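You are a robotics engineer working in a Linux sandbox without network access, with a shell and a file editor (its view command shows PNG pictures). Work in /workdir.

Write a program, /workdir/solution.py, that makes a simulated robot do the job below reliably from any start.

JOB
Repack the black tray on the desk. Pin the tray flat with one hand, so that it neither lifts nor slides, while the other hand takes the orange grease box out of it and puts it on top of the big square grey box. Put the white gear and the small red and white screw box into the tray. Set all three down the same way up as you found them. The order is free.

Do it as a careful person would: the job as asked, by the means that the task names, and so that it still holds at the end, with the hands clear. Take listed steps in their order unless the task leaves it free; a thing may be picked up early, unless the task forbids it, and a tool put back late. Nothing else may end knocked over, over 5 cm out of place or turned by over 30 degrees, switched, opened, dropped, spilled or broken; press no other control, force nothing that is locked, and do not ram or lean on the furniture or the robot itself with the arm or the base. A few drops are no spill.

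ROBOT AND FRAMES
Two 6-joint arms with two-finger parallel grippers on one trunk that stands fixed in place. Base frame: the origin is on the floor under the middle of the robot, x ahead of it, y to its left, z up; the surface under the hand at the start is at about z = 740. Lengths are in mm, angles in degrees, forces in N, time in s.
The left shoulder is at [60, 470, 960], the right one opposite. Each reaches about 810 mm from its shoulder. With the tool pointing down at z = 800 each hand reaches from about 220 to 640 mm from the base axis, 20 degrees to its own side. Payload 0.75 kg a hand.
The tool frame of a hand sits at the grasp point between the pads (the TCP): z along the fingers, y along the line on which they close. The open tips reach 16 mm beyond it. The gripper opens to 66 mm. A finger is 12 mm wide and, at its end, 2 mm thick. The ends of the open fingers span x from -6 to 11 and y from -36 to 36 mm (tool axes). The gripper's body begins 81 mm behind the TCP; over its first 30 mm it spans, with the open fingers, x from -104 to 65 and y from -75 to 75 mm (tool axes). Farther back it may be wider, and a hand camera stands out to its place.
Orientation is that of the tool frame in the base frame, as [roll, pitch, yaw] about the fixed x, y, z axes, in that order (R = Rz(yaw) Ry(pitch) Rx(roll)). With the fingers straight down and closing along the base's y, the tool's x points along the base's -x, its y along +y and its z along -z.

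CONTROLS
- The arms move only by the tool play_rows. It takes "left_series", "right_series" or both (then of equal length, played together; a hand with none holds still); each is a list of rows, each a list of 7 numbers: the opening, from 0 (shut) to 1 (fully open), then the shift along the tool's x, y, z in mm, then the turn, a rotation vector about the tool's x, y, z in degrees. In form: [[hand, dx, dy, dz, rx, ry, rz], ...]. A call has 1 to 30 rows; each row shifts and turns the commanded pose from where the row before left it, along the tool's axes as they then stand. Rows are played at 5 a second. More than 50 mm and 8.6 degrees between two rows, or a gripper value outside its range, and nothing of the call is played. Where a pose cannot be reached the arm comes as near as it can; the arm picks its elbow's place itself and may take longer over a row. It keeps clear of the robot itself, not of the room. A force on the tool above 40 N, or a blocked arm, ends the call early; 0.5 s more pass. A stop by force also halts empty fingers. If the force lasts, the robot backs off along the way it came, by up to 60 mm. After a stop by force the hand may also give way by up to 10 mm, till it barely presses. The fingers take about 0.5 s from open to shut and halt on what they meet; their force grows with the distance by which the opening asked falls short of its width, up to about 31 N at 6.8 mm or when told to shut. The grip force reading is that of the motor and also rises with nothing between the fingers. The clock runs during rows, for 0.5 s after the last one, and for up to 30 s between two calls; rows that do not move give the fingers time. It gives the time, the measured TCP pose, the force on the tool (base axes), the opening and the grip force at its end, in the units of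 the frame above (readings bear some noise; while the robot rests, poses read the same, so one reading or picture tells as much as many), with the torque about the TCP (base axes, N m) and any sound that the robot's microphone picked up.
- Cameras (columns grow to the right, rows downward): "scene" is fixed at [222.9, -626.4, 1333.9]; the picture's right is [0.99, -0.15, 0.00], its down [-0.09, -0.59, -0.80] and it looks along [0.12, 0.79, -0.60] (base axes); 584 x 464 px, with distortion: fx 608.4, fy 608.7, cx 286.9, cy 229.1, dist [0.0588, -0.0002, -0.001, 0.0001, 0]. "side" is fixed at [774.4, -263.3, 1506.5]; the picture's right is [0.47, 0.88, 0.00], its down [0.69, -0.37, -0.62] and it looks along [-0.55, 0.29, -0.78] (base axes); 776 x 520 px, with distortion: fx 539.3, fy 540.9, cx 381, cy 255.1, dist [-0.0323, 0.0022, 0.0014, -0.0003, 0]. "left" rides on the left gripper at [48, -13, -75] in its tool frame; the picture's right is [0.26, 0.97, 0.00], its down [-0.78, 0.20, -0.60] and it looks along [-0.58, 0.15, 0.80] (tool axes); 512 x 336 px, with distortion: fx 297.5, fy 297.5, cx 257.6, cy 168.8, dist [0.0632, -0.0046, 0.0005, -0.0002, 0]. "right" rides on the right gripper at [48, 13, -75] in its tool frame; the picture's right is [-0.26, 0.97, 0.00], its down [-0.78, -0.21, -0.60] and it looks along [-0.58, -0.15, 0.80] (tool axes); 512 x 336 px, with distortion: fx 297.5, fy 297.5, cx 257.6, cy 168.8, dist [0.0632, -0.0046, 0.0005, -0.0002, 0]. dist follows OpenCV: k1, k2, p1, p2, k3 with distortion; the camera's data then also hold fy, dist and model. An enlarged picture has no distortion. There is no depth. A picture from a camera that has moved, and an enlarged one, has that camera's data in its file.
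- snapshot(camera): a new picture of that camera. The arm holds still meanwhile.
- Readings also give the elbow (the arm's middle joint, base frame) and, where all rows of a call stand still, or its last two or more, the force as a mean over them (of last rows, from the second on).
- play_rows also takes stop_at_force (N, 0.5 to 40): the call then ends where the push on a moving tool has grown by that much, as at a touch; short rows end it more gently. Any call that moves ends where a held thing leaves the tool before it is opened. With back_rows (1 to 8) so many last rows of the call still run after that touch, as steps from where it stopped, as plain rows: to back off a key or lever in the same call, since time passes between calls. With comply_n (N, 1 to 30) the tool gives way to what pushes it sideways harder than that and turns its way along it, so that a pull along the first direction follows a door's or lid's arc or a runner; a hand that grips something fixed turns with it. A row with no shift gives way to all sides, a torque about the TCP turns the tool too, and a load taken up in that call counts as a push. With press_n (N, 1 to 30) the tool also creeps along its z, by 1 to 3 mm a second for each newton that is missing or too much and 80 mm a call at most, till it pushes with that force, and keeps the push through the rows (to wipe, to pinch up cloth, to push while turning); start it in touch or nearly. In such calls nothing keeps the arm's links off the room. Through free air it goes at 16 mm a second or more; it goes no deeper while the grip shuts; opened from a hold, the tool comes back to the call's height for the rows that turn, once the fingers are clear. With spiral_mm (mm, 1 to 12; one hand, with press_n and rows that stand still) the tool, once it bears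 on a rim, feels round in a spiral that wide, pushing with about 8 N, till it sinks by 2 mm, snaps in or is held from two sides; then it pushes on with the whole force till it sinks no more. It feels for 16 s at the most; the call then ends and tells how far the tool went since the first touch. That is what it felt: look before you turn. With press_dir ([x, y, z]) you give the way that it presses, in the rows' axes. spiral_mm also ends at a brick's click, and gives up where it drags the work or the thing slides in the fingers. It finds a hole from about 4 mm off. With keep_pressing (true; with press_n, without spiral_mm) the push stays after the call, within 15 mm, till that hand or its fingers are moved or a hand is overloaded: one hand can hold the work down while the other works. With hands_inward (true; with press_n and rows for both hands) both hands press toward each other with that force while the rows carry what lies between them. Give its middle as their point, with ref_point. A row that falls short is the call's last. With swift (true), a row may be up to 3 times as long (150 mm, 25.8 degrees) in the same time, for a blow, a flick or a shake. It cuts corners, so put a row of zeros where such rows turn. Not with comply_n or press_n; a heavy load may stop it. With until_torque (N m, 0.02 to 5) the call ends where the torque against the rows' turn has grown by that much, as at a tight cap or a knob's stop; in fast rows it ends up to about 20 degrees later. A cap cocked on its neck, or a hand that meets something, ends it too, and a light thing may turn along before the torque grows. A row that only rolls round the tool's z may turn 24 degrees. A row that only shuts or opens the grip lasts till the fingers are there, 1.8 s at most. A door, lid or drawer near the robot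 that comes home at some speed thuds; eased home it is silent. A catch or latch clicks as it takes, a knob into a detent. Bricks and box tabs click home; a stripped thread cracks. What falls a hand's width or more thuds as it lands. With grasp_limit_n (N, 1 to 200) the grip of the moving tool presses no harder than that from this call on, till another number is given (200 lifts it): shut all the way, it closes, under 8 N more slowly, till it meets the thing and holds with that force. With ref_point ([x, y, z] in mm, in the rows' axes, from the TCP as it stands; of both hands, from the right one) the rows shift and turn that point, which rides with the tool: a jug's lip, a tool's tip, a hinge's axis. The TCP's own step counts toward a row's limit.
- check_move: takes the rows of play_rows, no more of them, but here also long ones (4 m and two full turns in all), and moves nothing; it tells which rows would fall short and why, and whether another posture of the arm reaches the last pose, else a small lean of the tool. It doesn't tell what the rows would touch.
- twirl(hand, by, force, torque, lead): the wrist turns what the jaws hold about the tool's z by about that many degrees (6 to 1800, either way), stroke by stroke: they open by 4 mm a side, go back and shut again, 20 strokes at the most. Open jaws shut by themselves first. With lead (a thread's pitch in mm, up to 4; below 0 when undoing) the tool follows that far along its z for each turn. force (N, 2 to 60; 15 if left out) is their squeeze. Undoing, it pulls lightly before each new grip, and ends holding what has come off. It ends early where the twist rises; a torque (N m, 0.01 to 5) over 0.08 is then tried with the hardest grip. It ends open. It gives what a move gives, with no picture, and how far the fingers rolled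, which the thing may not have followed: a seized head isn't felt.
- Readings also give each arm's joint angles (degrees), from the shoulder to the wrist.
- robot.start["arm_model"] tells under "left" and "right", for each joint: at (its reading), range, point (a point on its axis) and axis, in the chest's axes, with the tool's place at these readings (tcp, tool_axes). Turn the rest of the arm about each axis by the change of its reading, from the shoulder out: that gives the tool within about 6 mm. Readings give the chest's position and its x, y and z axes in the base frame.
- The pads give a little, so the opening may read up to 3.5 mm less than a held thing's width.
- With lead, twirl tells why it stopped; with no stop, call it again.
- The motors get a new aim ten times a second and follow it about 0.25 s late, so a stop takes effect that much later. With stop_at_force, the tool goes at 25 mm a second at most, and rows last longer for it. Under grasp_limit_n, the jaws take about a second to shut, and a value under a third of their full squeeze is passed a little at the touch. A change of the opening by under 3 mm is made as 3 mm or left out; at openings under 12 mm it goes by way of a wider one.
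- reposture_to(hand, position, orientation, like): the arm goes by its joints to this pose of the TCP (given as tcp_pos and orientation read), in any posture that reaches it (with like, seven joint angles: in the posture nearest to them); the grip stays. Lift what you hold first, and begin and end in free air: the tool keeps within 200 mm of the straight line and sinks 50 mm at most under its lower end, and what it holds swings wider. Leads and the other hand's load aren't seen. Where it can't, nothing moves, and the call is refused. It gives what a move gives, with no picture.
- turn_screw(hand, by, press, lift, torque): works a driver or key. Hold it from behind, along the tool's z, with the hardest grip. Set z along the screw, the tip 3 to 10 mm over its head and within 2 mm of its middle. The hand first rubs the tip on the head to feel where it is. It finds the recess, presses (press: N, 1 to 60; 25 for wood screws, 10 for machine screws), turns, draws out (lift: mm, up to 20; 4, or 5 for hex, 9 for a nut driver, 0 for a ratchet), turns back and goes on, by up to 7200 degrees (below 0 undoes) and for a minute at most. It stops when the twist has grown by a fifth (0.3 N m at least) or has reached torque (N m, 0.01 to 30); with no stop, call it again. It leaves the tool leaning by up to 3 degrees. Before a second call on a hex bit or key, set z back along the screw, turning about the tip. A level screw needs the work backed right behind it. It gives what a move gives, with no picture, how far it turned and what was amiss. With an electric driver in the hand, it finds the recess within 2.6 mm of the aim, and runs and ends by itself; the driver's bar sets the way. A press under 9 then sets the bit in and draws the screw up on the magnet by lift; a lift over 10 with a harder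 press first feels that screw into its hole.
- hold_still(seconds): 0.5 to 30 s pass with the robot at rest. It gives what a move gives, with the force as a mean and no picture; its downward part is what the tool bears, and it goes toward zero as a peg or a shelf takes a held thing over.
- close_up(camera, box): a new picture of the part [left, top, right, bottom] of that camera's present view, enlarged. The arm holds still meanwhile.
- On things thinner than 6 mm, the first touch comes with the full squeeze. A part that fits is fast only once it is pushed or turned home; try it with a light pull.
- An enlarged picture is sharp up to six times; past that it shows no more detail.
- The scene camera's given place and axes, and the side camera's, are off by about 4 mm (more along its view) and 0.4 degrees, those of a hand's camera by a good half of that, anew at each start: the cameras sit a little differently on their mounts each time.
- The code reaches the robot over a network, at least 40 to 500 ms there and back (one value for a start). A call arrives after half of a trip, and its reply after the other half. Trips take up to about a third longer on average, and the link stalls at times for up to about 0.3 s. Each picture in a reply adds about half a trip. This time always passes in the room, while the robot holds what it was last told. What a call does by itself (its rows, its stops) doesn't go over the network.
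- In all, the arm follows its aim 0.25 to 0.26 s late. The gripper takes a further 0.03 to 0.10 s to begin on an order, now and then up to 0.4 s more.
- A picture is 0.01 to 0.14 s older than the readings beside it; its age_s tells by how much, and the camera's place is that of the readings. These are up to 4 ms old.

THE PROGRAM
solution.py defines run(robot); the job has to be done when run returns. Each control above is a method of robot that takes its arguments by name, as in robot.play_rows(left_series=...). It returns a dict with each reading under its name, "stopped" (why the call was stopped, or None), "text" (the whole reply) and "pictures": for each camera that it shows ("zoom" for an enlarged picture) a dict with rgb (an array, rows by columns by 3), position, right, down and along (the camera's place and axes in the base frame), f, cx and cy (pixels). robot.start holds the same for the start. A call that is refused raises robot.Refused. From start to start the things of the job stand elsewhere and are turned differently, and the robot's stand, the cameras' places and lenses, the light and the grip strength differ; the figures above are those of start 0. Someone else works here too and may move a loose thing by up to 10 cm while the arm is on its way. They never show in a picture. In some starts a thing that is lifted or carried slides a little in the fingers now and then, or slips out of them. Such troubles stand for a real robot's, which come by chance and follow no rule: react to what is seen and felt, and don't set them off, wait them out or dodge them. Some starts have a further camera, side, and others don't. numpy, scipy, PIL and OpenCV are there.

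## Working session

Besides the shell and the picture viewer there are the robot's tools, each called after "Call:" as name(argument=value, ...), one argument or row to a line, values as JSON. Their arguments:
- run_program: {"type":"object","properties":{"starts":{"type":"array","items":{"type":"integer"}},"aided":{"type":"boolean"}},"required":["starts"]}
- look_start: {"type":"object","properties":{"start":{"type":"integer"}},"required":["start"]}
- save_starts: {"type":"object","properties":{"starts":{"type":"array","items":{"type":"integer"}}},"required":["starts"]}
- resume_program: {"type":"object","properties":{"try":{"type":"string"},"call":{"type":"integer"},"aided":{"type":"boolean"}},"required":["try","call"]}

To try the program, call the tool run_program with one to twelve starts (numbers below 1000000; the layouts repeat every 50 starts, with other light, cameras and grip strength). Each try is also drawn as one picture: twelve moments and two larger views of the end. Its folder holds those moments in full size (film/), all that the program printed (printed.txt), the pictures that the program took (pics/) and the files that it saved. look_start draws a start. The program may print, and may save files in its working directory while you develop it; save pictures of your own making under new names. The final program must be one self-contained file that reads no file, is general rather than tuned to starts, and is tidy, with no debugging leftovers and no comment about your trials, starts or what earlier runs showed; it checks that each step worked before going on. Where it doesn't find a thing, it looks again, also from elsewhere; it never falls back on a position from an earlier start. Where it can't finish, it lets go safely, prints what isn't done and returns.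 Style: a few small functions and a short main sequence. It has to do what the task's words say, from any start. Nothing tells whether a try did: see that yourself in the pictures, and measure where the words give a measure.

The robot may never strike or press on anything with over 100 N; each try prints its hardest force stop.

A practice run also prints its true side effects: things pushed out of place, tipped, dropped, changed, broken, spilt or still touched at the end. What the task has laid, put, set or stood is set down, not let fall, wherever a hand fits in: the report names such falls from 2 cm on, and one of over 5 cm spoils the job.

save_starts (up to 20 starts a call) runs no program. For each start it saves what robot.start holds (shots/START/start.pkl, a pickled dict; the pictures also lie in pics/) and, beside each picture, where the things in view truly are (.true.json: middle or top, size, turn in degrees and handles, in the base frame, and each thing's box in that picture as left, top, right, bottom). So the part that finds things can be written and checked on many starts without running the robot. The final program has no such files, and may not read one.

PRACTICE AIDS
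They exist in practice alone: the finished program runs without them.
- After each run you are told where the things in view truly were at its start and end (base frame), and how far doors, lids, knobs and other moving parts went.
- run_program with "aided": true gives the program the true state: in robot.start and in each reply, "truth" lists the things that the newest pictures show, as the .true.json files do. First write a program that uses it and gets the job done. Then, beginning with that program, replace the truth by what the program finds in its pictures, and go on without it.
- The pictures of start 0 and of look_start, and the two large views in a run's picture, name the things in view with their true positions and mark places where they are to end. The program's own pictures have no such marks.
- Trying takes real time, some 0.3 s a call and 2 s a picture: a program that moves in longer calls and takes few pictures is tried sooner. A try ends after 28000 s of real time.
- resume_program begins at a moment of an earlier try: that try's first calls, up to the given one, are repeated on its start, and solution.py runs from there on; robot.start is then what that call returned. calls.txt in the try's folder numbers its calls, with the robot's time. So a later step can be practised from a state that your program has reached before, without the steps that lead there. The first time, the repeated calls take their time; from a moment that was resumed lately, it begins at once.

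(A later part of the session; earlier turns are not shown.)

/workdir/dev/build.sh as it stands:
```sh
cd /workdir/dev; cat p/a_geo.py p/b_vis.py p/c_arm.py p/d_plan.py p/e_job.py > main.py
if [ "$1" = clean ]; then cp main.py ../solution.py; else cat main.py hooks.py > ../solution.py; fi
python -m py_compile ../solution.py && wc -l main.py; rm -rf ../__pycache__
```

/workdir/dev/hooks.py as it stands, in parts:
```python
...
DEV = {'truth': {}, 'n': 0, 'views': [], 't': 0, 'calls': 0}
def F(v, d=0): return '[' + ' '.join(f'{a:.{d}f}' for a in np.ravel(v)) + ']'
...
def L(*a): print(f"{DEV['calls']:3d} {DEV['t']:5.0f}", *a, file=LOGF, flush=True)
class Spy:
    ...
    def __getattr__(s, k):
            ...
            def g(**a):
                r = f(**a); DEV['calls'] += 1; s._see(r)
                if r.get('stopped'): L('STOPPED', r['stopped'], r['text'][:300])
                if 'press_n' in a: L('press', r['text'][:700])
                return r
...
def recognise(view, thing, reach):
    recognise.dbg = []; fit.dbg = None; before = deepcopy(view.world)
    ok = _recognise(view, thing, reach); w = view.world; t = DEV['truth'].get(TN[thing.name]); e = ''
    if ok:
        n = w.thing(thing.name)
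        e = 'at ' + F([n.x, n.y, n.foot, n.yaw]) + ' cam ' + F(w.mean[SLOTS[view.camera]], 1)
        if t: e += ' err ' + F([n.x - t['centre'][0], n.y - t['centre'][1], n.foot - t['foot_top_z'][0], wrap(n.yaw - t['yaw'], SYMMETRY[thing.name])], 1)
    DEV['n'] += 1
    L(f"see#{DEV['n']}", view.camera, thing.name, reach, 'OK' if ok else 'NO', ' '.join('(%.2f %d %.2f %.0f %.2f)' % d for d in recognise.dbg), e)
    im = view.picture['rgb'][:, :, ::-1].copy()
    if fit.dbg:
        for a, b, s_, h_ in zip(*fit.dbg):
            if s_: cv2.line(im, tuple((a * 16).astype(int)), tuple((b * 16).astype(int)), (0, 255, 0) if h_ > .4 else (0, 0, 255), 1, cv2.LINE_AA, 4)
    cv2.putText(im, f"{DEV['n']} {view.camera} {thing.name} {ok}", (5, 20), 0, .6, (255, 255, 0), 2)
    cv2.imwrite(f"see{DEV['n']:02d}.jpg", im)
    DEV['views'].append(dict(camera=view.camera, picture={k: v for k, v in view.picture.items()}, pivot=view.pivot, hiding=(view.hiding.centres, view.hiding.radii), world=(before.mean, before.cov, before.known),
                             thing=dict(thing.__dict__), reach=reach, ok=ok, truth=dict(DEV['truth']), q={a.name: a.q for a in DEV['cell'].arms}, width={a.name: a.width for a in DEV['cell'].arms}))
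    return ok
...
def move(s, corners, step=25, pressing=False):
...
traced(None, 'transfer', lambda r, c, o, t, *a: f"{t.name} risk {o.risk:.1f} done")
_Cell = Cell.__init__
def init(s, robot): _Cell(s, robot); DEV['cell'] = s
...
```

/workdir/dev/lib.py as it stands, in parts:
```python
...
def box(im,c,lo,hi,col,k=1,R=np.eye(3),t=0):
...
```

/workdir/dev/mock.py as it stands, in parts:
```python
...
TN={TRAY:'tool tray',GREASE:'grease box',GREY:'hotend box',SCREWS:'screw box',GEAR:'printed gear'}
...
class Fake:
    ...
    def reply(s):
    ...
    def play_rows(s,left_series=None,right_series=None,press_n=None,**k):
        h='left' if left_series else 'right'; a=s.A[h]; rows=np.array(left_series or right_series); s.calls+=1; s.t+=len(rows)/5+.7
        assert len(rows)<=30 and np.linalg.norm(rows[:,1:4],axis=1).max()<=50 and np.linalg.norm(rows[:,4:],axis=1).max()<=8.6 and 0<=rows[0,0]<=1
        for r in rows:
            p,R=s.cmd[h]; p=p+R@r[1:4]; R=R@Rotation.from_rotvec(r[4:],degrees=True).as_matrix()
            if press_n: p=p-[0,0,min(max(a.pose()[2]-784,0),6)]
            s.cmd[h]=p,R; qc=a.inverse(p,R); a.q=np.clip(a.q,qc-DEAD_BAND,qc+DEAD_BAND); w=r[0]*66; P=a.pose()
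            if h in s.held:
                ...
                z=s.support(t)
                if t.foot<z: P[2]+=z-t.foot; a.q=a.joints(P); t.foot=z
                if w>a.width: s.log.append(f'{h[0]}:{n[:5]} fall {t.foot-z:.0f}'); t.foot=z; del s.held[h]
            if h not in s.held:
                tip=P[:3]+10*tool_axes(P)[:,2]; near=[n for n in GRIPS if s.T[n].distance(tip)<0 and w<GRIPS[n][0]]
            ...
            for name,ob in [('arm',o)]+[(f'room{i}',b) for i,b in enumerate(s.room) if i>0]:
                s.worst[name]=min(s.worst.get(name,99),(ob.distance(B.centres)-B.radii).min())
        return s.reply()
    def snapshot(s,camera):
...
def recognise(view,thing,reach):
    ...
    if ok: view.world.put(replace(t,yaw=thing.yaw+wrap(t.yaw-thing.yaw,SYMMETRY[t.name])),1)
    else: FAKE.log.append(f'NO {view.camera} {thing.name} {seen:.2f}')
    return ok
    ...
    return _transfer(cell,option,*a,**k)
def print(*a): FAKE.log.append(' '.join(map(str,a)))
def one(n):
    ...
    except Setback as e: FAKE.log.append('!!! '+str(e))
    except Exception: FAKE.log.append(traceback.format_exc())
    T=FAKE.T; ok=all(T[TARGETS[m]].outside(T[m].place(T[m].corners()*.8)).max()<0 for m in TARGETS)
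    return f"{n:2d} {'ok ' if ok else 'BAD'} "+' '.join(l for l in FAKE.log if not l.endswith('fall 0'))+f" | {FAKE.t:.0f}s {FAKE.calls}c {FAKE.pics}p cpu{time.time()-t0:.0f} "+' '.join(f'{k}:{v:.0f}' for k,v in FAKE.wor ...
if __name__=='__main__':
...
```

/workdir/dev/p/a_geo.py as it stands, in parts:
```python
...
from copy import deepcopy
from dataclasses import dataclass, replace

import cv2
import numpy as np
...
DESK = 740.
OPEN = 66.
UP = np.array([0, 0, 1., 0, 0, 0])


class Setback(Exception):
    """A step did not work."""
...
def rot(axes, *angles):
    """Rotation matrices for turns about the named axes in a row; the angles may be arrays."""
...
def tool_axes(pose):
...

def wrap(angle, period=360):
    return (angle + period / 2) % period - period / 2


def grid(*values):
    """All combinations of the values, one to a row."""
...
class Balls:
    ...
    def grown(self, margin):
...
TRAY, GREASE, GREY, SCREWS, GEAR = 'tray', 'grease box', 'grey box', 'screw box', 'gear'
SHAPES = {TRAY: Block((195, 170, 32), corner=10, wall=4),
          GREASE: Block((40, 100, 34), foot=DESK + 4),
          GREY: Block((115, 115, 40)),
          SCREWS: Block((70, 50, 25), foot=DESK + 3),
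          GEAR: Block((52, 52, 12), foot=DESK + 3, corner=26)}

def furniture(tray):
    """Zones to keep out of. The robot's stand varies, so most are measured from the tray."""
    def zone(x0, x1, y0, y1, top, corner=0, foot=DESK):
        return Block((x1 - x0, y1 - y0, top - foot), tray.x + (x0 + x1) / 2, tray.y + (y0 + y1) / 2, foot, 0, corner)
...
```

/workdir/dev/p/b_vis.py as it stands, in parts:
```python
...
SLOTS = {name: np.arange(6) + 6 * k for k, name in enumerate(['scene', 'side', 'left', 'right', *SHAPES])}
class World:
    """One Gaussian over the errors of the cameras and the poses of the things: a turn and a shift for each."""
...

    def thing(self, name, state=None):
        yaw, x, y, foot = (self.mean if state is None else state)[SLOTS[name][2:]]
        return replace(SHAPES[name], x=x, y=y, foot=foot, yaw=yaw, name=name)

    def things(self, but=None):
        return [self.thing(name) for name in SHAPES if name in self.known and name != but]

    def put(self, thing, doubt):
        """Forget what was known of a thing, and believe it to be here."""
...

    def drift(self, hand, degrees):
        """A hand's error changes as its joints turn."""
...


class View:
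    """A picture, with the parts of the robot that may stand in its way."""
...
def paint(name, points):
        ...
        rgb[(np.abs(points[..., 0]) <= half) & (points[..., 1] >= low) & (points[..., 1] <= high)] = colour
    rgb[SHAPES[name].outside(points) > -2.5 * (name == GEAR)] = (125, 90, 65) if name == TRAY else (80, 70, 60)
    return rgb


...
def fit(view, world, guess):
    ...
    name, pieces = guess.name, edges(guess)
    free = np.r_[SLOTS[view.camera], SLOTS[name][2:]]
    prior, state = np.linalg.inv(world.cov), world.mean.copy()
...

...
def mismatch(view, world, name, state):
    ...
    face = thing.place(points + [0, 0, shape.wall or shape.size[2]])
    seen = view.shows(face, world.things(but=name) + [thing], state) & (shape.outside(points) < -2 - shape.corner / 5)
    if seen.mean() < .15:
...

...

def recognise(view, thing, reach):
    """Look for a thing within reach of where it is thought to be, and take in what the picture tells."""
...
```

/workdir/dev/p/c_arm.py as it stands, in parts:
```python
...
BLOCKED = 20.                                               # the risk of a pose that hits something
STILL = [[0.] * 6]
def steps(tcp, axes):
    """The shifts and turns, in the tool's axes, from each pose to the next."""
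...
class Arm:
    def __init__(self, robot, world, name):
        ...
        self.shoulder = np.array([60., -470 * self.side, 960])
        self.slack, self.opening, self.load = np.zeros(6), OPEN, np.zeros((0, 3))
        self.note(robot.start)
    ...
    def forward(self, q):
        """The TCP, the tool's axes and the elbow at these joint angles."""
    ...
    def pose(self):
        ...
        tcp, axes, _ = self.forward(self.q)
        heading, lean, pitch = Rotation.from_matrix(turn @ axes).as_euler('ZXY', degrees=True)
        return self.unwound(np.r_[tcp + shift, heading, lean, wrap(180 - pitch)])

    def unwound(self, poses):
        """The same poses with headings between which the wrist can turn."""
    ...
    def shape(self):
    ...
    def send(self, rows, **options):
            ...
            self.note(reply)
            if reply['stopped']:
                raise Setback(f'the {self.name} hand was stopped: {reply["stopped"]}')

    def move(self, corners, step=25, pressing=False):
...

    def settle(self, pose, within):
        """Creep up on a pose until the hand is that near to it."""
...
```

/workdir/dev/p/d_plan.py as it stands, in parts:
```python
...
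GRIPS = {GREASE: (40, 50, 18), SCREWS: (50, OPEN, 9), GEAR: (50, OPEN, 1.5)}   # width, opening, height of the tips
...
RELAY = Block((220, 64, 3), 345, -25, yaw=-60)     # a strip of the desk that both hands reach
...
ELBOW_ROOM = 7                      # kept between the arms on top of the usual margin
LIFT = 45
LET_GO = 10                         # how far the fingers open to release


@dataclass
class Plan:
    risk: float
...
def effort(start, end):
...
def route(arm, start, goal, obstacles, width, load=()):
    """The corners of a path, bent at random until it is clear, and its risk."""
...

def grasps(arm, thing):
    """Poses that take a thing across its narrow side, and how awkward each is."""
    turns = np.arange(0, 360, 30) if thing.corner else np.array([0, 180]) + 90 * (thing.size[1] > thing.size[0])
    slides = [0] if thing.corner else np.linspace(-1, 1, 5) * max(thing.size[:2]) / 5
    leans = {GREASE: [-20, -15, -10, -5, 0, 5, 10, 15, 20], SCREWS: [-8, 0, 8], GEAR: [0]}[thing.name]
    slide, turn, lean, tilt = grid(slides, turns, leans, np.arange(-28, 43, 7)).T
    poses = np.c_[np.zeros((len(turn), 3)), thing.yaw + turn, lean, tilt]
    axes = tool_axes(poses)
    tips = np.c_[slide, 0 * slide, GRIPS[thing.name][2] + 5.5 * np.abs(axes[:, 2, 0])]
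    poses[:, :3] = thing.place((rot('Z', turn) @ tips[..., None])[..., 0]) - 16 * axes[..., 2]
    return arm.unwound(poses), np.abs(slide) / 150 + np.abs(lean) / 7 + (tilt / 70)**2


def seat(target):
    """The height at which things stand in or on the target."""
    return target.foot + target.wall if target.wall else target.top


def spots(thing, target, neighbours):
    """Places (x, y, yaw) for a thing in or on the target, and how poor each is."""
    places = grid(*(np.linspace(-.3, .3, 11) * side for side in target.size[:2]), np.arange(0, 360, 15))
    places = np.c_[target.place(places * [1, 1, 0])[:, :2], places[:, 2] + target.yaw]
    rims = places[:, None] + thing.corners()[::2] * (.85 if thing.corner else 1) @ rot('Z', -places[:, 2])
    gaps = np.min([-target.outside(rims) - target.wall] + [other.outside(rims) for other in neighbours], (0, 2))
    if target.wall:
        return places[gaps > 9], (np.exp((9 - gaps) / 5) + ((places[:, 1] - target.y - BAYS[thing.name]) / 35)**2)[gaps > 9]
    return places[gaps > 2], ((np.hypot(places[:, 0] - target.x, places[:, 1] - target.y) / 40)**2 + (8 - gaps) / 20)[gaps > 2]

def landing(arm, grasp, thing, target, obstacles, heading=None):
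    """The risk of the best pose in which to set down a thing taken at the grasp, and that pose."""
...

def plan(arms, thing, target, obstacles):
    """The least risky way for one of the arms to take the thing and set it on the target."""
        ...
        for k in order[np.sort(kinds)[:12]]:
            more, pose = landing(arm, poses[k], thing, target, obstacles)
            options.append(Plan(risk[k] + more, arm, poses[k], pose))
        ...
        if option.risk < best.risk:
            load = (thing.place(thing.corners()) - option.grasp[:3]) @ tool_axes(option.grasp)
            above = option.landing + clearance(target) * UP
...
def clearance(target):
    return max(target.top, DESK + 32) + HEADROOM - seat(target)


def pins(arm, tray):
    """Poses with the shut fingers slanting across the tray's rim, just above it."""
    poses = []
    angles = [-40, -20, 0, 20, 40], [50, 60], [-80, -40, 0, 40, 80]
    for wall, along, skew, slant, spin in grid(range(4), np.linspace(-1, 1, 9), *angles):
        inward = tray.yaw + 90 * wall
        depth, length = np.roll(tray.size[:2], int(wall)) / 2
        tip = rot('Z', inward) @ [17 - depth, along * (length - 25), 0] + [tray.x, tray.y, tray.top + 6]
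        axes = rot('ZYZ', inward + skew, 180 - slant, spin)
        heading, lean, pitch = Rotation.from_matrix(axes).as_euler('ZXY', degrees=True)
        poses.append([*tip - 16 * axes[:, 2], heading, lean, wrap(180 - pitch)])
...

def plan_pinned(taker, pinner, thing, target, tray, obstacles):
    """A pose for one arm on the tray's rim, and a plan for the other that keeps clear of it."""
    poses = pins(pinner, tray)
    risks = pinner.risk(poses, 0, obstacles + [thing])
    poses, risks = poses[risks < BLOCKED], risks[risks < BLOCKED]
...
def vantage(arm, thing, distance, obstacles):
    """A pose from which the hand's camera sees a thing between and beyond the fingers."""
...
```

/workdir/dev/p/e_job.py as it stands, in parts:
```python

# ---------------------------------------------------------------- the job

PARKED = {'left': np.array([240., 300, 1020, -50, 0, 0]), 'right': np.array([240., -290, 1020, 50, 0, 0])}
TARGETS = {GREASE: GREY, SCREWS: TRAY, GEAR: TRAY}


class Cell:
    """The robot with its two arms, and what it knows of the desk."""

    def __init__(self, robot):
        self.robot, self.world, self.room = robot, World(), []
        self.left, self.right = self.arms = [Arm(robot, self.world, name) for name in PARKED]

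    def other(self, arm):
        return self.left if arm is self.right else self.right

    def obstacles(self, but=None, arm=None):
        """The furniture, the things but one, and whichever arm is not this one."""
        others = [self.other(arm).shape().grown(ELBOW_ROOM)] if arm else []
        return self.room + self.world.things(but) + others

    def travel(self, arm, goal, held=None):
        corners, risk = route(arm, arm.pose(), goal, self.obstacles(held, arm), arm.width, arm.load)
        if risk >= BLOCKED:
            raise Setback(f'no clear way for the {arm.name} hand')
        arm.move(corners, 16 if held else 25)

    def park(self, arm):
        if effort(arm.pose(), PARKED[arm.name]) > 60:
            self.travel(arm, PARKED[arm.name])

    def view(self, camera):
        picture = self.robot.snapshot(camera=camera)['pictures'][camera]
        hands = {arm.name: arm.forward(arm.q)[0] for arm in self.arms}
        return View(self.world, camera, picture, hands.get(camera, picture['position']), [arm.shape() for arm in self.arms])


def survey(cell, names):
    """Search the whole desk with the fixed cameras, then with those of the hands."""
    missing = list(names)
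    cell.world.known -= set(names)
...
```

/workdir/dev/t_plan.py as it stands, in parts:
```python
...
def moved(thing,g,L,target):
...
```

View /workdir/dev/v.png

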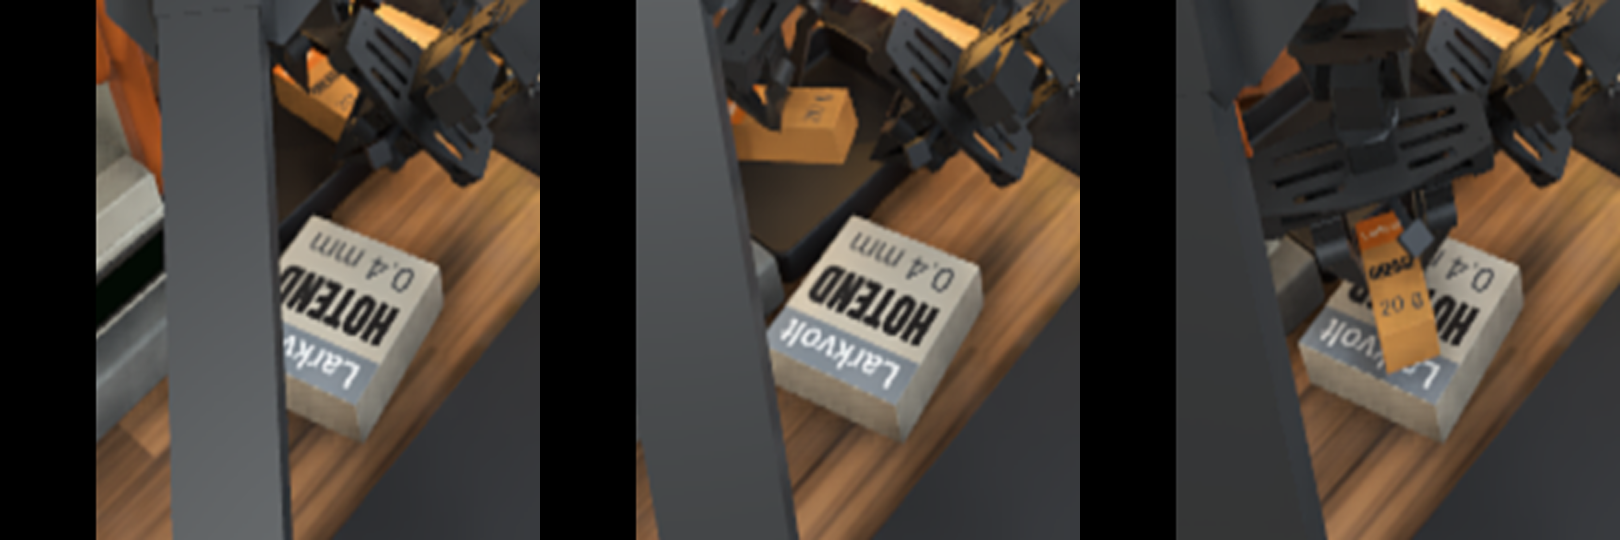

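```bash
cd /workdir/dev; cp -r p p_old1; python - <<'E'
def sub(f,a,b):
    s=open(f).read(); assert a in s,(f,a); open(f,'w').write(s.replace(a,b))
def between(f,a,b,new):
    s=open(f).read(); i=s.index(a); j=s.index(b,i) if b else len(s); open(f,'w').write(s[:i]+new+s[j:])
f='p/a_geo.py'
sub(f,'''def wrap(angle, period=360):''','''def pose_of(tcp, axes):
    heading, lean, pitch = Rotation.from_matrix(axes).as_euler('ZXY', degrees=True).T
    return np.concatenate([tcp, np.stack([heading, lean, wrap(180 - pitch)], -1)], -1)


def wrap(angle, period=360):''')
between(f,'@dataclass\nclass Block','@dataclass\nclass Balls','''@dataclass(frozen=True)
class Block:
    """A prism with rounded corners, hollow if it has a wall. Its own axes start in the middle of its foot."""
    size: tuple
    x: float = 0.
    y: float = 0.
    foot: float = DESK
    yaw: float = 0.
    corner: float = 0.
    wall: float = 0.
    name: str = ''
    lean: float = 0.
    tilt: float = 0.

    @cached_property
    def axes(self):
        return rot('ZXY', self.yaw, self.lean, self.tilt)

    @property
    def origin(self):
        return np.array([self.x, self.y, self.foot])

    @property
    def top(self):
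        return self.foot + self.size[2]

    @property
    def seat(self):
        """The height at which things stand in or on it."""
        return self.foot + (self.wall or self.size[2])

    def place(self, points):
        return points @ self.axes.T + self.origin

    def local(self, points):
        return (points - self.origin) @ self.axes

    def place_hand(self, holds):
        return pose_of(self.place(holds[..., :3]), self.axes @ tool_axes(holds))

    def local_hand(self, poses):
        return pose_of(self.local(poses[..., :3]), self.axes.T @ tool_axes(poses))

    def held_at(self, pose, hold):
        """Where it is when a hand at this pose has this hold on it."""
        axes = tool_axes(pose) @ tool_axes(hold).T
        yaw, lean, tilt = Rotation.from_matrix(axes).as_euler('ZXY', degrees=True)
        x, y, foot = pose[:3] - axes @ hold[:3]
        return replace(self, x=x, y=y, foot=foot, yaw=yaw, lean=lean, tilt=tilt)

    def corners(self):
        return grid([-.5, 0, .5], [-.5, 0, .5], [0, 1]) * self.size

    def margin(self, q):
        """How far points in its own axes lie outside its footprint."""
        u, v = (np.abs(q[..., k]) - self.size[k] / 2 + self.corner for k in range(2))
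        return np.hypot(np.maximum(u, 0), np.maximum(v, 0)) + np.minimum(np.maximum(u, v), 0) - self.corner

    def outside(self, points):
        return self.margin(self.local(points))

    def distance(self, points):
        q = self.local(points)
        u = np.abs(self.margin(q) + self.wall / 2) - self.wall / 2 if self.wall else self.margin(q)
        v = np.maximum(-q[..., 2], q[..., 2] - self.size[2])
        return np.hypot(np.maximum(u, 0), np.maximum(v, 0)) + np.minimum(np.maximum(u, v), 0)


''')
sub(f,'from dataclasses import dataclass, replace\n','from dataclasses import dataclass, replace\nfrom functools import cached_property\n')
between(f,'SHAPES = {','\n\ndef furniture','''SHAPES = {TRAY: Block((195, 170, 32), corner=10, wall=4, name=TRAY),
          GREASE: Block((40, 100, 34), foot=DESK + 4, name=GREASE),
          GREY: Block((115, 115, 40), name=GREY),
          SCREWS: Block((70, 50, 25), foot=DESK + 3, name=SCREWS),
          GEAR: Block((52, 52, 12), foot=DESK + 3, corner=26, name=GEAR)}
''')
f='p/b_vis.py'
between(f,'    def thing(self, name, state=None):','    def things(','''    def thing(self, name, state=None):
        lean, tilt, yaw, x, y, foot = (self.mean if state is None else state)[SLOTS[name]]
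        return replace(SHAPES[name], x=x, y=y, foot=foot, yaw=yaw, lean=lean, tilt=tilt)

''')
between(f,'    def put(self, thing, doubt):','    def drift(','''    def put(self, thing, doubt, wobble=.05):
        """Forget what was known of a thing, and believe it to be here."""
        slot = SLOTS[thing.name]
        self.mean[slot] = thing.lean, thing.tilt, thing.yaw, thing.x, thing.y, thing.foot
        self.cov[slot], self.cov[:, slot] = 0, 0
        self.cov[slot, slot] = np.array([wobble, wobble, doubt, doubt, doubt, 1 + wobble])**2
        self.known.add(thing.name)

''')
sub(f,"free = np.r_[SLOTS[view.camera], SLOTS[name][2:]]","free = np.r_[SLOTS[view.camera], SLOTS[name]]")
sub(f,"rgb[SHAPES[name].outside(points) >","rgb[SHAPES[name].margin(points) >")
sub(f,"(shape.outside(points) < -2","(shape.margin(points) < -2")
f='p/c_arm.py'
sub(f,'''        heading, lean, pitch = Rotation.from_matrix(turn @ axes).as_euler('ZXY', degrees=True)
        return self.unwound(np.r_[tcp + shift, heading, lean, wrap(180 - pitch)])''','''        return self.unwound(pose_of(tcp + shift, turn @ axes))''')
sub(f,"self.slack, self.opening, self.load = np.zeros(6), OPEN, np.zeros((0, 3))","self.slack, self.opening = np.zeros(6), OPEN\n        self.held = self.hold = None       # the thing in the fingers, as it stood, and the hand's pose in that thing's axes")
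sub(f,'''            if reply['stopped']:
''','''            if reply['stopped']:
                self.slack = np.zeros(6)
''')
between(f,'    def settle(',None,'''    def sink(self, pose, below=0):
        """Go down to a pose, or so far below it, in short steps. False if the hand is held up before."""
        while (height := self.pose()[2] - pose[2] + below) > 2.5:
            step = min(height, 9)
            self.move(pose + (height - below - step) * UP, 6, pressing=True)
            if step > 6 and height - (self.pose()[2] - pose[2] + below) < step / 3:
                return False
            if step < 6:
                break
        return True

    def rise(self, height):
        """Go straight up by so much; a hand that was pressing down needs more than one go."""
        goal = self.pose() + height * UP
        for _ in range(3):
            if self.pose()[2] < goal[2] - min(8, height / 2):
                self.move(goal, 10)

    def press_down(self, force):
        """Press straight down, and go on pressing until the hand is moved."""
        down = -tool_axes(self.pose())[2]
        self.send(STILL * 3, press_n=force, press_dir=down.tolist(), keep_pressing=True)

    def grip(self, opening):
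        if opening != self.opening:
            self.opening = opening
            self.send(STILL * 3)
''')
f='p/d_plan.py'
between(f,'def grasps(','def spots(','''def grasps(arm, thing):
    """Poses that take a thing across its narrow side, and how awkward each is."""
    turns = np.arange(0, 360, 30) if thing.corner else np.array([0, 180]) + 90 * (thing.size[1] > thing.size[0])
    slides = [0] if thing.corner else np.linspace(-1, 1, 5) * max(thing.size[:2]) / 5
    leans = {GREASE: np.arange(-20, 21, 5), SCREWS: [-8, 0, 8], GEAR: [0]}[thing.name]
    slide, turn, lean, tilt = grid(slides, turns, leans, np.arange(-28, 43, 7)).T
    axes = rot('ZXY', turn, lean, 180 - tilt)
    tips = np.c_[slide[:, None] * rot('Z', turn)[:, :2, 0], GRIPS[thing.name][2] + 5.5 * np.abs(axes[:, 2, 0])]
    poses = thing.place_hand(np.c_[tips - TIPS * axes[..., 2], turn, lean, tilt])
    return arm.unwound(poses), np.abs(slide) / 150 + np.abs(lean) / 7 + (tilt / 70)**2


def hold_on(thing, grasp):
    """The hand's pose in a thing's axes, once the fingers have shut and squared it."""
    hold = thing.local_hand(grasp)
    square = hold * [1, 1, 1, 1, 0, 1]
    square[:3] += TIPS * (tool_axes(hold) - tool_axes(square))[:, 2]
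    return square


def load_of(thing, hold):
    """The corners of a held thing in the tool's axes."""
    return (thing.corners() - hold[:3]) @ tool_axes(hold)


''')
between(f,'def landing(','def plan(','''def landing(arm, hold, thing, target, obstacles, near, stay=1 / 2000):
    """The risk of the best pose in which to set down a held thing, and that pose."""
    places, poor = spots(thing, target, [other for other in obstacles if other.name in SHAPES and other.name != target.name])
    if not len(places):
        return BLOCKED, near
    tcp = rot('Z', places[:, 2]) @ hold[:3] + np.c_[places[:, :2], np.full(len(places), target.seat)]
    poses = arm.unwound(np.c_[tcp, hold[3:] + places[:, 2:] * [1, 0, 0]])
    risk = arm.risk(poses, GRIPS[thing.name][0] + LET_GO, obstacles) + poor + effort(near, poses) * stay
    return risk.min(), poses[risk.argmin()]


''')
sub(f,"more, pose = landing(arm, poses[k], thing, target, obstacles)","more, pose = landing(arm, hold_on(thing, poses[k]), thing, target, obstacles, poses[k])")
sub(f,"load = (thing.place(thing.corners()) - option.grasp[:3]) @ tool_axes(option.grasp)","load = load_of(thing, hold_on(thing, option.grasp))")
sub(f,"- seat(target)","- target.seat")
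between(f,'def pins(','def plan_pinned(','''def pins(arm, tray):
    """Poses with the shut fingers slanting into the tray and resting on its rim."""
    wall, along, skew, slant, spin = grid(range(4), np.linspace(-1, 1, 9), range(-40, 41, 20), [50, 60], range(-80, 81, 40)).T
    depth, length = np.where(wall % 2, tray.size[1::-1] * np.ones((len(wall), 1)).T.T.T.T, 0) if False else np.array(tray.size[:2])[np.array([wall, wall + 1], int) % 2] / 2
    tips = rot('Z', 90 * wall) @ np.c_[PIN_INSET - depth, along * (length - 30), np.full(len(wall), tray.size[2] - 3)][..., None]
    axes = rot('ZYZ', 90 * wall + skew, 180 - slant, spin)
    return arm.unwound(pose_of(tray.place(tips[..., 0] - TIPS * axes[..., 2]), tray.axes @ axes))


''')
sub(f,"np.where(wall % 2, tray.size[1::-1] * np.ones((len(wall), 1)).T.T.T.T, 0) if False else ","")
sub(f,"risks = pinner.risk(poses, 0, obstacles + [thing])","risks = pinner.risk(poses, 0, [other for other in obstacles if other.name != TRAY] + [thing])")
sub(f,"LIFT = 45\n","LIFT = 45\nPIN_INSET = 26                      # how far the pinning fingers reach into the tray\n")
sub('p/a_geo.py',"OPEN = 66.\n","OPEN = 66.\nTIPS = 16.      # beyond the TCP\n")
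open('p/e_job.py','w').write('''

# ---------------------------------------------------------------- the job

PARKED = {'left': np.array([240., 300, 1020, -50, 0, 0]), 'right': np.array([240., -290, 1020, 50, 0, 0])}
OVERVIEWS = [('left', [260, 90, 940, 0, 0, 5]), ('left', [250, 200, 950, -20, 0, -15]), ('right', [250, -80, 950, 20, 0, -15]),
             ('left', [230, 10, 950, -20, 0, -20]), ('right', [280, -160, 980, 0, 0, 0]), ('right', [270, 20, 940, 40, 0, 5])]
TARGETS = {GREASE: GREY, SCREWS: TRAY, GEAR: TRAY}


class Cell:
    """The robot with its two arms, and what it knows of the desk."""

    def __init__(self, robot):
        self.robot, self.world = robot, World()
        self.room = furniture(Block((), 460, 65))[:2]
        self.left, self.right = self.arms = [Arm(robot, self.world, name) for name in PARKED]
        self.fixed = [name for name in ('scene', 'side') if name in robot.start['pictures']]

    def other(self, arm):
        return self.left if arm is self.right else self.right

    def obstacles(self, but=None, arm=None):
        """The furniture, the things but one, and whichever arm is not this one."""
        others = [self.other(arm).shape().grown(ELBOW_ROOM)] if arm else []
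        return self.room + self.world.things(but) + others

    def travel(self, arm, goal):
        name, load = (arm.held.name, load_of(arm.held, arm.hold)) if arm.held else (None, ())
        corners, risk = route(arm, arm.pose(), goal, self.obstacles(name, arm), arm.width, load)
        if risk >= BLOCKED:
            raise Setback(f'no clear way for the {arm.name} hand')
        arm.move(corners, 16 if arm.held else 25)

    def park(self, arm):
        if effort(arm.pose(), PARKED[arm.name]) > 60:
            self.travel(arm, PARKED[arm.name])

    def view(self, camera):
        picture = self.robot.snapshot(camera=camera)['pictures'][camera]
        hands = {arm.name: arm.forward(arm.q)[0] for arm in self.arms}
        for arm in self.arms:
            if arm.held:
                self.world.put(arm.held.held_at(arm.pose(), arm.hold), 10, 10)
        return View(self.world, camera, picture, hands.get(camera, picture['position']), [arm.shape() for arm in self.arms])


def draw_back(cell):
    """Bring both hands from wherever they start to their places above the desk's near edge."""
    for arm in cell.arms:
        pose = arm.pose()
        arm.move([np.r_[min(pose[0], 260), pose[1], max(pose[2], 1000), pose[3:]], PARKED[arm.name]])


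def views(cell):
    """Pictures of the whole desk: from the fixed cameras, then from the hands in several places."""
    yield from map(cell.view, cell.fixed)
    for name, pose in OVERVIEWS:
        arm = getattr(cell, name)
        cell.park(cell.other(arm))
        cell.travel(arm, np.array(pose, float))
        yield cell.view(name)
        yield cell.view('scene')


def survey(cell, names, pictures):
    """Search pictures for things until all are found. Gives those that are still missing."""
    missing = list(names)
    for view in pictures if missing else ():
        missing = [name for name in missing if not spot(cell, view, name)]
        if not missing:
            break
    return missing


def spot(cell, view, name):
    """Look for a thing where it was last seen, then all over the desk."""
    world = cell.world
    if name == TRAY and view.camera in cell.fixed:
        return False
    if name in world.known and recognise(view, world.thing(name), 0):
        return True
    if not recognise(view, replace(SHAPES[name], x=420, y=60), 330):
        return False
    if name == TRAY and len(cell.room) == 2:
        cell.room = furniture(world.thing(TRAY))
    return True


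def find(cell, *names):
    missing = survey(cell, names, views(cell))
    if missing:
        raise Setback('cannot find the ' + ' or the '.join(missing))


def inspect(cell, arm, name):
    """Look at a thing from near by with this hand's camera; search for it if it is gone."""
    for _ in range(2):
        thing = cell.world.thing(name)
        cell.park(cell.other(arm))
        cell.travel(arm, vantage(arm, thing, 200 + thing.size[0] / 2, cell.obstacles(arm=arm)))
        if recognise(cell.view(arm.name), thing, 130):
            return cell.world.thing(name)
        find(cell, name)
    raise Setback(f'the {arm.name} hand cannot see the {name}')


def sight(cell, arm, name):
    """Check with the hand's camera that a thing is about where it was."""
    view, thing = cell.view(arm.name), cell.world.thing(name)
    if not recognise(view, thing, 0) and not recognise(view, thing, 30):
        raise Setback(f'the {name} is not under the {arm.name} hand')
    return cell.world.thing(name)


def take(cell, arm, thing, grasp):
    """Take the thing, correcting the grasp by what the hand's camera sees on the way down."""
    width, opening, height = GRIPS[thing.name]
    hold, clear = thing.local_hand(grasp), thing.size[2] - height + 5
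    arm.grip(opening)
    cell.travel(arm, grasp + (LIFT + 10) * UP)
    for above in (clear + 12, clear):
        thing = sight(cell, arm, thing.name)
        grasp = arm.unwound(thing.place_hand(hold))
        arm.move(grasp + above * UP, 8)
    for _ in range(3):
        if abs((arm.pose() - grasp)[:3] @ tool_axes(grasp * [1, 1, 1, 1, 0, 0])[:, 1]) > (opening - width) / 4:
            arm.move([grasp + (clear + 14) * UP, grasp + clear * UP], 8)
    arm.sink(grasp)
    if arm.pose()[2] > grasp[2] + 6:
        raise Setback(f'the fingers do not get down beside the {thing.name}')
    arm.grip(0)
    if abs(arm.width - width + 2) > 7:
        raise Setback(f'the fingers missed the {thing.name}')
    arm.held, arm.hold = thing, hold_on(thing, grasp + (arm.pose() - grasp) * UP)
    arm.move(grasp + LIFT * UP, 10)


def set_down(cell, arm, pose, above):
    """Lower the held thing from so far above a pose until it stands, and let go."""
    thing = arm.held
    arm.move([pose + above * UP, pose + 16 * UP], 8)
    if arm.sink(pose, 16):
        raise Setback(f'the {thing.name} finds nothing to stand on')
    if arm.pose()[2] > pose[2] + 22:
        raise Setback(f'something is in the way of the {thing.name}')
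    cell.world.put(replace(thing.held_at(pose, arm.hold), lean=0, tilt=0), 8)
    arm.move(arm.pose())
    arm.grip(GRIPS[thing.name][0] + LET_GO)
    arm.held = None
    arm.rise(LIFT + 5)


def transfer(cell, option, thing, target):
    """Carry out a plan, and see where the thing has come to stand."""
    arm, pose, name = option.arm, option.landing, thing.name
    take(cell, arm, thing, option.grasp)
    cell.travel(arm, pose + clearance(target) * UP)
    view = cell.view(arm.name)
    if recognise(view, cell.world.thing(name), 0):
        arm.hold = cell.world.thing(name).local_hand(arm.pose())
    if target.name:
        if not recognise(view, target, 0):
            recognise(view, target, 130)
        target = cell.world.thing(target.name)
    risk, pose = landing(arm, arm.hold, thing, target, cell.obstacles(name, arm), pose, 1 / 30)
    set_down(cell, arm, pose, clearance(target))
    recognise(cell.view(arm.name), cell.world.thing(name), 40)


def pin(cell, arm, tray, pose):
    """Press the tray onto the desk with the shut fingers."""
    hold = tray.local_hand(pose)
    arm.grip(0)
    cell.travel(arm, pose + 50 * UP)
    view = cell.view(arm.name)
    recognise(view, cell.world.thing(GREASE), 0)
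    recognise(view, tray, 0)
    pose = arm.unwound(cell.world.thing(TRAY).place_hand(hold))
    arm.move(pose + 35 * UP, 8)
    arm.move(pose + 20 * UP, 8)
    arm.press_down(8)
    if abs(arm.pose()[2] - pose[2]) > 22:
        raise Setback('the fingers missed the tray')


def unpack(cell):
    """Pin the tray with the right hand while the left moves the grease box onto the grey box."""
    inspect(cell, cell.left, GREY)
    inspect(cell, cell.right, GREASE)
    grease, grey, tray = (cell.world.thing(name) for name in (GREASE, GREY, TRAY))
    option = plan_pinned(cell.left, cell.right, grease, grey, tray, cell.obstacles(GREASE))
    if not option.arm:
        raise Setback('no room for both hands at the tray')
    pin(cell, cell.right, tray, option.pin)
    transfer(cell, option, grease, grey)
    cell.right.rise(45)
    cell.park(cell.right)


def pack(cell, name):
    """Put a thing into the tray; the right hand first brings it nearer if that is much easier."""
    option = plan(cell.arms, cell.world.thing(name), cell.world.thing(TRAY), cell.obstacles(name))
    arm, target = (cell.right, RELAY) if option.risk > 2.8 and name not in cell.relayed else (option.arm or cell.left, None)
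    arm.grip(OPEN)
    thing = inspect(cell, arm, name)
    target = target or cell.world.thing(TRAY)
    option = plan([arm], thing, target, cell.obstacles(name))
    if not option.arm:
        raise Setback(f'no way to move the {name}')
    transfer(cell, option, thing, target)
    if target is RELAY:
        cell.relayed.add(name)


def let_go(cell):
    """After a setback: put back what a hand still holds, and lift both hands clear."""
    for arm in cell.arms:
        if arm.held and arm.width > GRIPS[arm.held.name][0] - 12:
            pose = arm.unwound(arm.held.place_hand(arm.hold))
            arm.rise(20)
            cell.travel(arm, pose + LIFT * UP)
            set_down(cell, arm, pose, LIFT)
        elif arm.held:
            below = arm.held.held_at(arm.pose(), arm.hold)
            cell.world.put(replace(SHAPES[below.name], x=below.x, y=below.y, yaw=below.yaw), 40)
            arm.held = None
        elif arm.width > 10:
            arm.grip(max(arm.opening, min(arm.width + LET_GO, OPEN)))
        arm.rise(np.clip(860 - arm.pose()[2], 0, 70))


def in_place(world, name):
    thing, target = world.thing(name), world.thing(TARGETS[name])
    return thing.axes[2, 2] > .99 and abs(thing.foot - target.seat) < 6 and target.outside(thing.origin) < -20


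def run(robot):
    cell = Cell(robot)
    cell.relayed = set()
    missing = survey(cell, [GREY, SCREWS, GREASE, GEAR], map(cell.view, cell.fixed))
    draw_back(cell)
    find(cell, TRAY, *missing)
    for attempt in range(9):
        todo = [name for name in TARGETS if not in_place(cell.world, name)]
        if not todo:
            break
        try:
            unpack(cell) if todo[0] == GREASE else pack(cell, todo[0])
        except (Setback, robot.Refused) as setback:
            print(setback)
            let_go(cell)
    for arm in cell.arms:
        cell.park(arm)
''')
f='hooks.py'
sub(f,"F([n.x, n.y, n.foot, n.yaw]) +","F([n.x, n.y, n.foot, n.yaw]) + (F([n.lean, n.tilt]) if abs(n.lean) + abs(n.tilt) > .5 else '') +")
sub(f,"    DEV['n'] += 1\n","    if t and t['foot_top_z'][1] - t['foot_top_z'][0] > thing.size[2] + 1.5 + 8 * (thing.name == GEAR): e += f\" TILTED {t['foot_top_z']}\"\n    DEV['n'] += 1\n")
sub(f,"if 'press_n' in a: L('press', r['text'][:700])","if 'press_n' in a: L('press', {k: v for k, v in r.items() if 'right' in k and ('press' in k or 'mean' in k)})")
sub(f,"L('STOPPED', r['stopped'], r['text'][:300])","L('STOPPED', r['stopped'])")
sub(f,"_Cell = Cell.__init__","""def tray_truth(tag):
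    r = DEV['cell'].robot.snapshot(camera='right'); t = DEV['truth'][TN[TRAY]]
    L('TRAY', tag, t['centre'], t['yaw'], t['foot_top_z'], r.get('right_still pressing with'), F(DEV['cell'].right.pose(), 1), F(r['right_ft_force']))
def after(name, tag, cls=None):
    f = getattr(cls, name) if cls else globals()[name]
    def g(*a, **k):
        r = f(*a, **k)
        if 'truth' in DEV['reply'] and DEV['cell'].right.width < 5 and DEV['cell'].right.pose()[2] < 880: tray_truth(tag)
        return r
    setattr(cls, name, g) if cls else globals().__setitem__(name, g)
after('pin', 'pinned'); after('take', 'taken'); after('set_down', 'set')
_print = print
def print(*a): L('PRINT', *a); _print(*a)
_Cell = Cell.__init__""")
E
sh build.sh; sed -i 's/seat(o)/o.seat/; s/t.foot=z$/t=s.T[n]=replace(t,foot=z)/; s/t.foot=z; del/s.T[n]=replace(t,foot=z); del/' mock.py; grep -n "t.foot" mock.py | cut -c1-220
```

```text
954 main.py
24:            if o is not t and o.outside(np.array([t.x,t.y,0]))<0: z=max(z,o.seat) if o.foot<t.foot+10 and o.name!=t.name else z
36:                if t.foot<z: P[2]+=z-t.foot; a.q=a.joints(P); t=s.T[n]=replace(t,foot=z)
37:                if w>a.width: s.log.append(f'{h[0]}:{n[:5]} fall {t.foot-z:.0f}'); s.T[n]=replace(t,foot=z); del s.held[h]
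56:    ok=np.hypot(t.x-thing.x,t.y-thing.y)<max(reach*1.3,10) and seen>(.6 if reach>60 else .4) and abs(t.foot-thing.foot)<10
```

```bash
cd /workdir/dev; export OMP_NUM_THREADS=1 OPENBLAS_NUM_THREADS=1; sed -i 's/and abs(t.foot-thing.foot)<10/and (abs(t.foot-thing.foot)<10 or reach>0)/; s/max(reach\*1.3,10)/max(reach*1.4,10)/' mock.py; time python mock.py 2 11 0 12
```

```text
 2 ok  | l 2.7 [0 0 0]>-123 pin[-72 -22 20 0 60] | l 0.9 [66 0 -14]>-90 NO left tray 0.27 NO left tray 0.27 | l 1.6 [-60 -0 21]>-60 NO left tray 0.17 NO left tray 0.17 | 155s 70c 21p cpu22 room2:2 room3:1 room5:-3 room6:6
11 BAD | l 3.8 [-0 0 7]>26 pin[-72 -22 20 0 60] no clear way for the left hand NO right grease box 0.46 NO right grease box 0.46 the right hand cannot see the grease box NO right grease box 0.46 NO right grease box 0.46 the right hand cannot see the grease box NO right grease box 0.46 NO right grease box 0.46 the right hand cannot see the grease box NO right grease box 0.46 NO right grease box 0.46 the right hand cannot see the grease box NO right grease box 0.46 NO right grease box 0.46 the right hand cannot see the grease box NO right grease box 0.46 NO right grease box 0.46 the right hand cannot see the grease box NO right grease box 0.46 NO right grease box 0.46 the right hand cannot see the grease box NO right grease box 0.46 NO right grease box 0.46 the right hand cannot see the grease box | 180s 74c 49p cpu17 room5:4
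 0 BAD no clear way for the right hand NO right grease box 0.39 NO right grease box 0.39 the right hand cannot see the grease box NO right grease box 0.39 NO right grease box 0.39 the right hand cannot see the grease box NO right grease box 0.39 NO right grease box 0.39 the right hand cannot see the grease box NO right grease box 0.39 NO right grease box 0.39 the right hand cannot see the grease box NO right grease box 0.39 NO right grease box 0.39 the right hand cannot see the grease box NO right grease box 0.39 NO right grease box 0.39 the right hand cannot see the grease box NO right grease box 0.39 NO right grease box 0.39 the right hand cannot see the grease box NO right grease box 0.39 NO right grease box 0.39 the right hand cannot see the grease box | 128s 48c 46p cpu21 
12 ok  NO right grease box 0.00 NO right tray 0.33 | l 3.4 [0 0 14]>-32 pin[-70 8 111 -59 17] NO left grey box 0.32 NO left grey box 0.32 | l 1.0 [-102 0 28]>30 NO left tray 0.11 NO left tray 0.11 | r 0.9 [119 0 -7]>150 | l 1.5 [-60 0 14]>-75 NO left tray 0.14 NO left tray 0.14 | 191s 87c 26p cpu19 room2:-4
real	0m41.672s
user	1m13.767s
sys	0m3.539s
```

```bash
cd /workdir/dev; cat > ed.py <<'E'
def sub(f,a,b):
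    f='/workdir/dev/'+f; s=open(f).read(); assert a in s,(f,a); open(f,'w').write(s.replace(a,b))
def between(f,a,b,new):
    f='/workdir/dev/'+f; s=open(f).read(); i=s.index(a); j=s.index(b,i) if b else len(s); open(f,'w').write(s[:i]+new+s[j:])
A,B,C,D,J='p/a_geo.py','p/b_vis.py','p/c_arm.py','p/d_plan.py','p/e_job.py'
E
python - <<'E'
from ed import *
sub(D,"range(-80, 81, 40)","range(-160, 161, 40)")
sub(D,"""    risks = pinner.risk(poses, 0, [other for other in obstacles if other.name != TRAY] + [thing])
""","""    risks = pinner.risk(poses - 12 * UP, 0, [other for other in obstacles if other.name != TRAY] + [thing])
    risks[risks < BLOCKED] += pinner.risk(poses[risks < BLOCKED] + LIFT * UP, 0, obstacles) / 2
""")
between(J,"    hold = tray.local_hand(pose)","    arm.press_down(8)","""    arm.grip(0)
    cell.travel(arm, pose + LIFT * UP)
    arm.move(pose + 30 * UP, 8)
    arm.move(pose + 18 * UP, 8)
""")
sub(J,"def pin(cell, arm, tray, pose):","def pin(cell, arm, pose):")
sub(J,"pin(cell, cell.right, tray, option.pin)","pin(cell, cell.right, option.pin)")
sub(J,"""        cell.park(cell.other(arm))
        cell.travel(arm, vantage(""","""        cell.park(cell.other(arm))
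        arm.grip(OPEN)
        cell.travel(arm, vantage(""")
sub(J,"    arm.grip(OPEN)\n    thing = inspect","    thing = inspect")
sub('mock.py',"s.worst[name]=min(s.worst.get(name,99),(ob.distance(B.centres)-B.radii).min())","g=ob.distance(B.centres)-B.radii; s.worst[name]=min(s.worst.get(name,(99,)),(g.min(),f'{h[0]}#{g.argmin()}@{f(P)}'))")
sub('mock.py',"f'{k}:{v:.0f}' for k,v in FAKE.worst.items() if v<10","f'{k}:{v[0]:.0f}({v[1]})' for k,v in FAKE.worst.items() if v[0]<3")
sub('mock.py',"else: FAKE.log.append(f'NO {view.camera} {thing.name} {seen:.2f}')","elif reach and not any(a.held for a in CELL.arms): FAKE.log.append(f'NO {view.camera} {thing.name} {seen:.2f}')")
sub('mock.py',"def print(*a): FAKE.log.append(' '.join(map(str,a)))","""def print(*a):
    FAKE.log.append('!'+' '.join(map(str,a))); FAKE.n=getattr(FAKE,'n',0)+1
    if FAKE.n>2: raise KeyError
_ci=Cell.__init__
def ci(s,r):
    global CELL; CELL=s; _ci(s,r)
Cell.__init__=ci""")
sub('mock.py',"    except Exception:","    except KeyError: pass\n    except Exception:")
E
sh build.sh; export OMP_NUM_THREADS=1 OPENBLAS_NUM_THREADS=1; time python mock.py 2 11 0 12
```

```text
950 main.py
 2 BAD | l 3.2 [0 0 21]>-78 pin[-71 -4 -55 49 12] !no clear way for the left hand | l 3.2 [-0 0 21]>-78 pin[-71 -4 -55 49 12] !no clear way for the left hand | l 3.2 [-0 0 21]>-78 pin[-71 -4 -55 49 12] !no clear way for the left hand | 176s 82c 16p cpu51 
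11 ok  | l 4.9 [-0 0 7]>26 pin[-72 -22 20 0 60] !no clear way for the left hand | l 3.6 [-0 0 0]>-19 pin[-71 -21 -55 49 12] | l 1.0 [-57 0 -7]>-90 | l 2.1 [-98 0 28]>-45 | 207s 98c 24p cpu39 room2:-8(l#39@331 196 854 9 -0 -0) room3:1(l#46@501 129 830 12 -0 -0) room5:-2(l#39@470 55 778 -0 -0 -0)
 0 BAD | l 5.1 [-0 -5 28]>-119 pin[-72 -22 159 -49 -41] !no clear way for the left hand !no clear way for the left hand !no clear way for the left hand | 84s 36c 8p cpu24 room2:-5(l#48@543 40 865 -58 -3 28) room3:-5(l#47@541 36 866 -61 -3 28)
12 ok  | l 4.1 [0 0 14]>58 pin[-71 -21 -55 49 12] | l 1.0 [-102 0 28]>30 | r 0.9 [119 0 -7]>150 | l 1.5 [-60 0 14]>-75 | 197s 87c 25p cpu23 room2:-8(l#29@474 170 859 0 0 14) room3:3(l#38@348 237 845 34 0 14)
real	1m15.603s
user	2m7.128s
sys	0m7.732s
```

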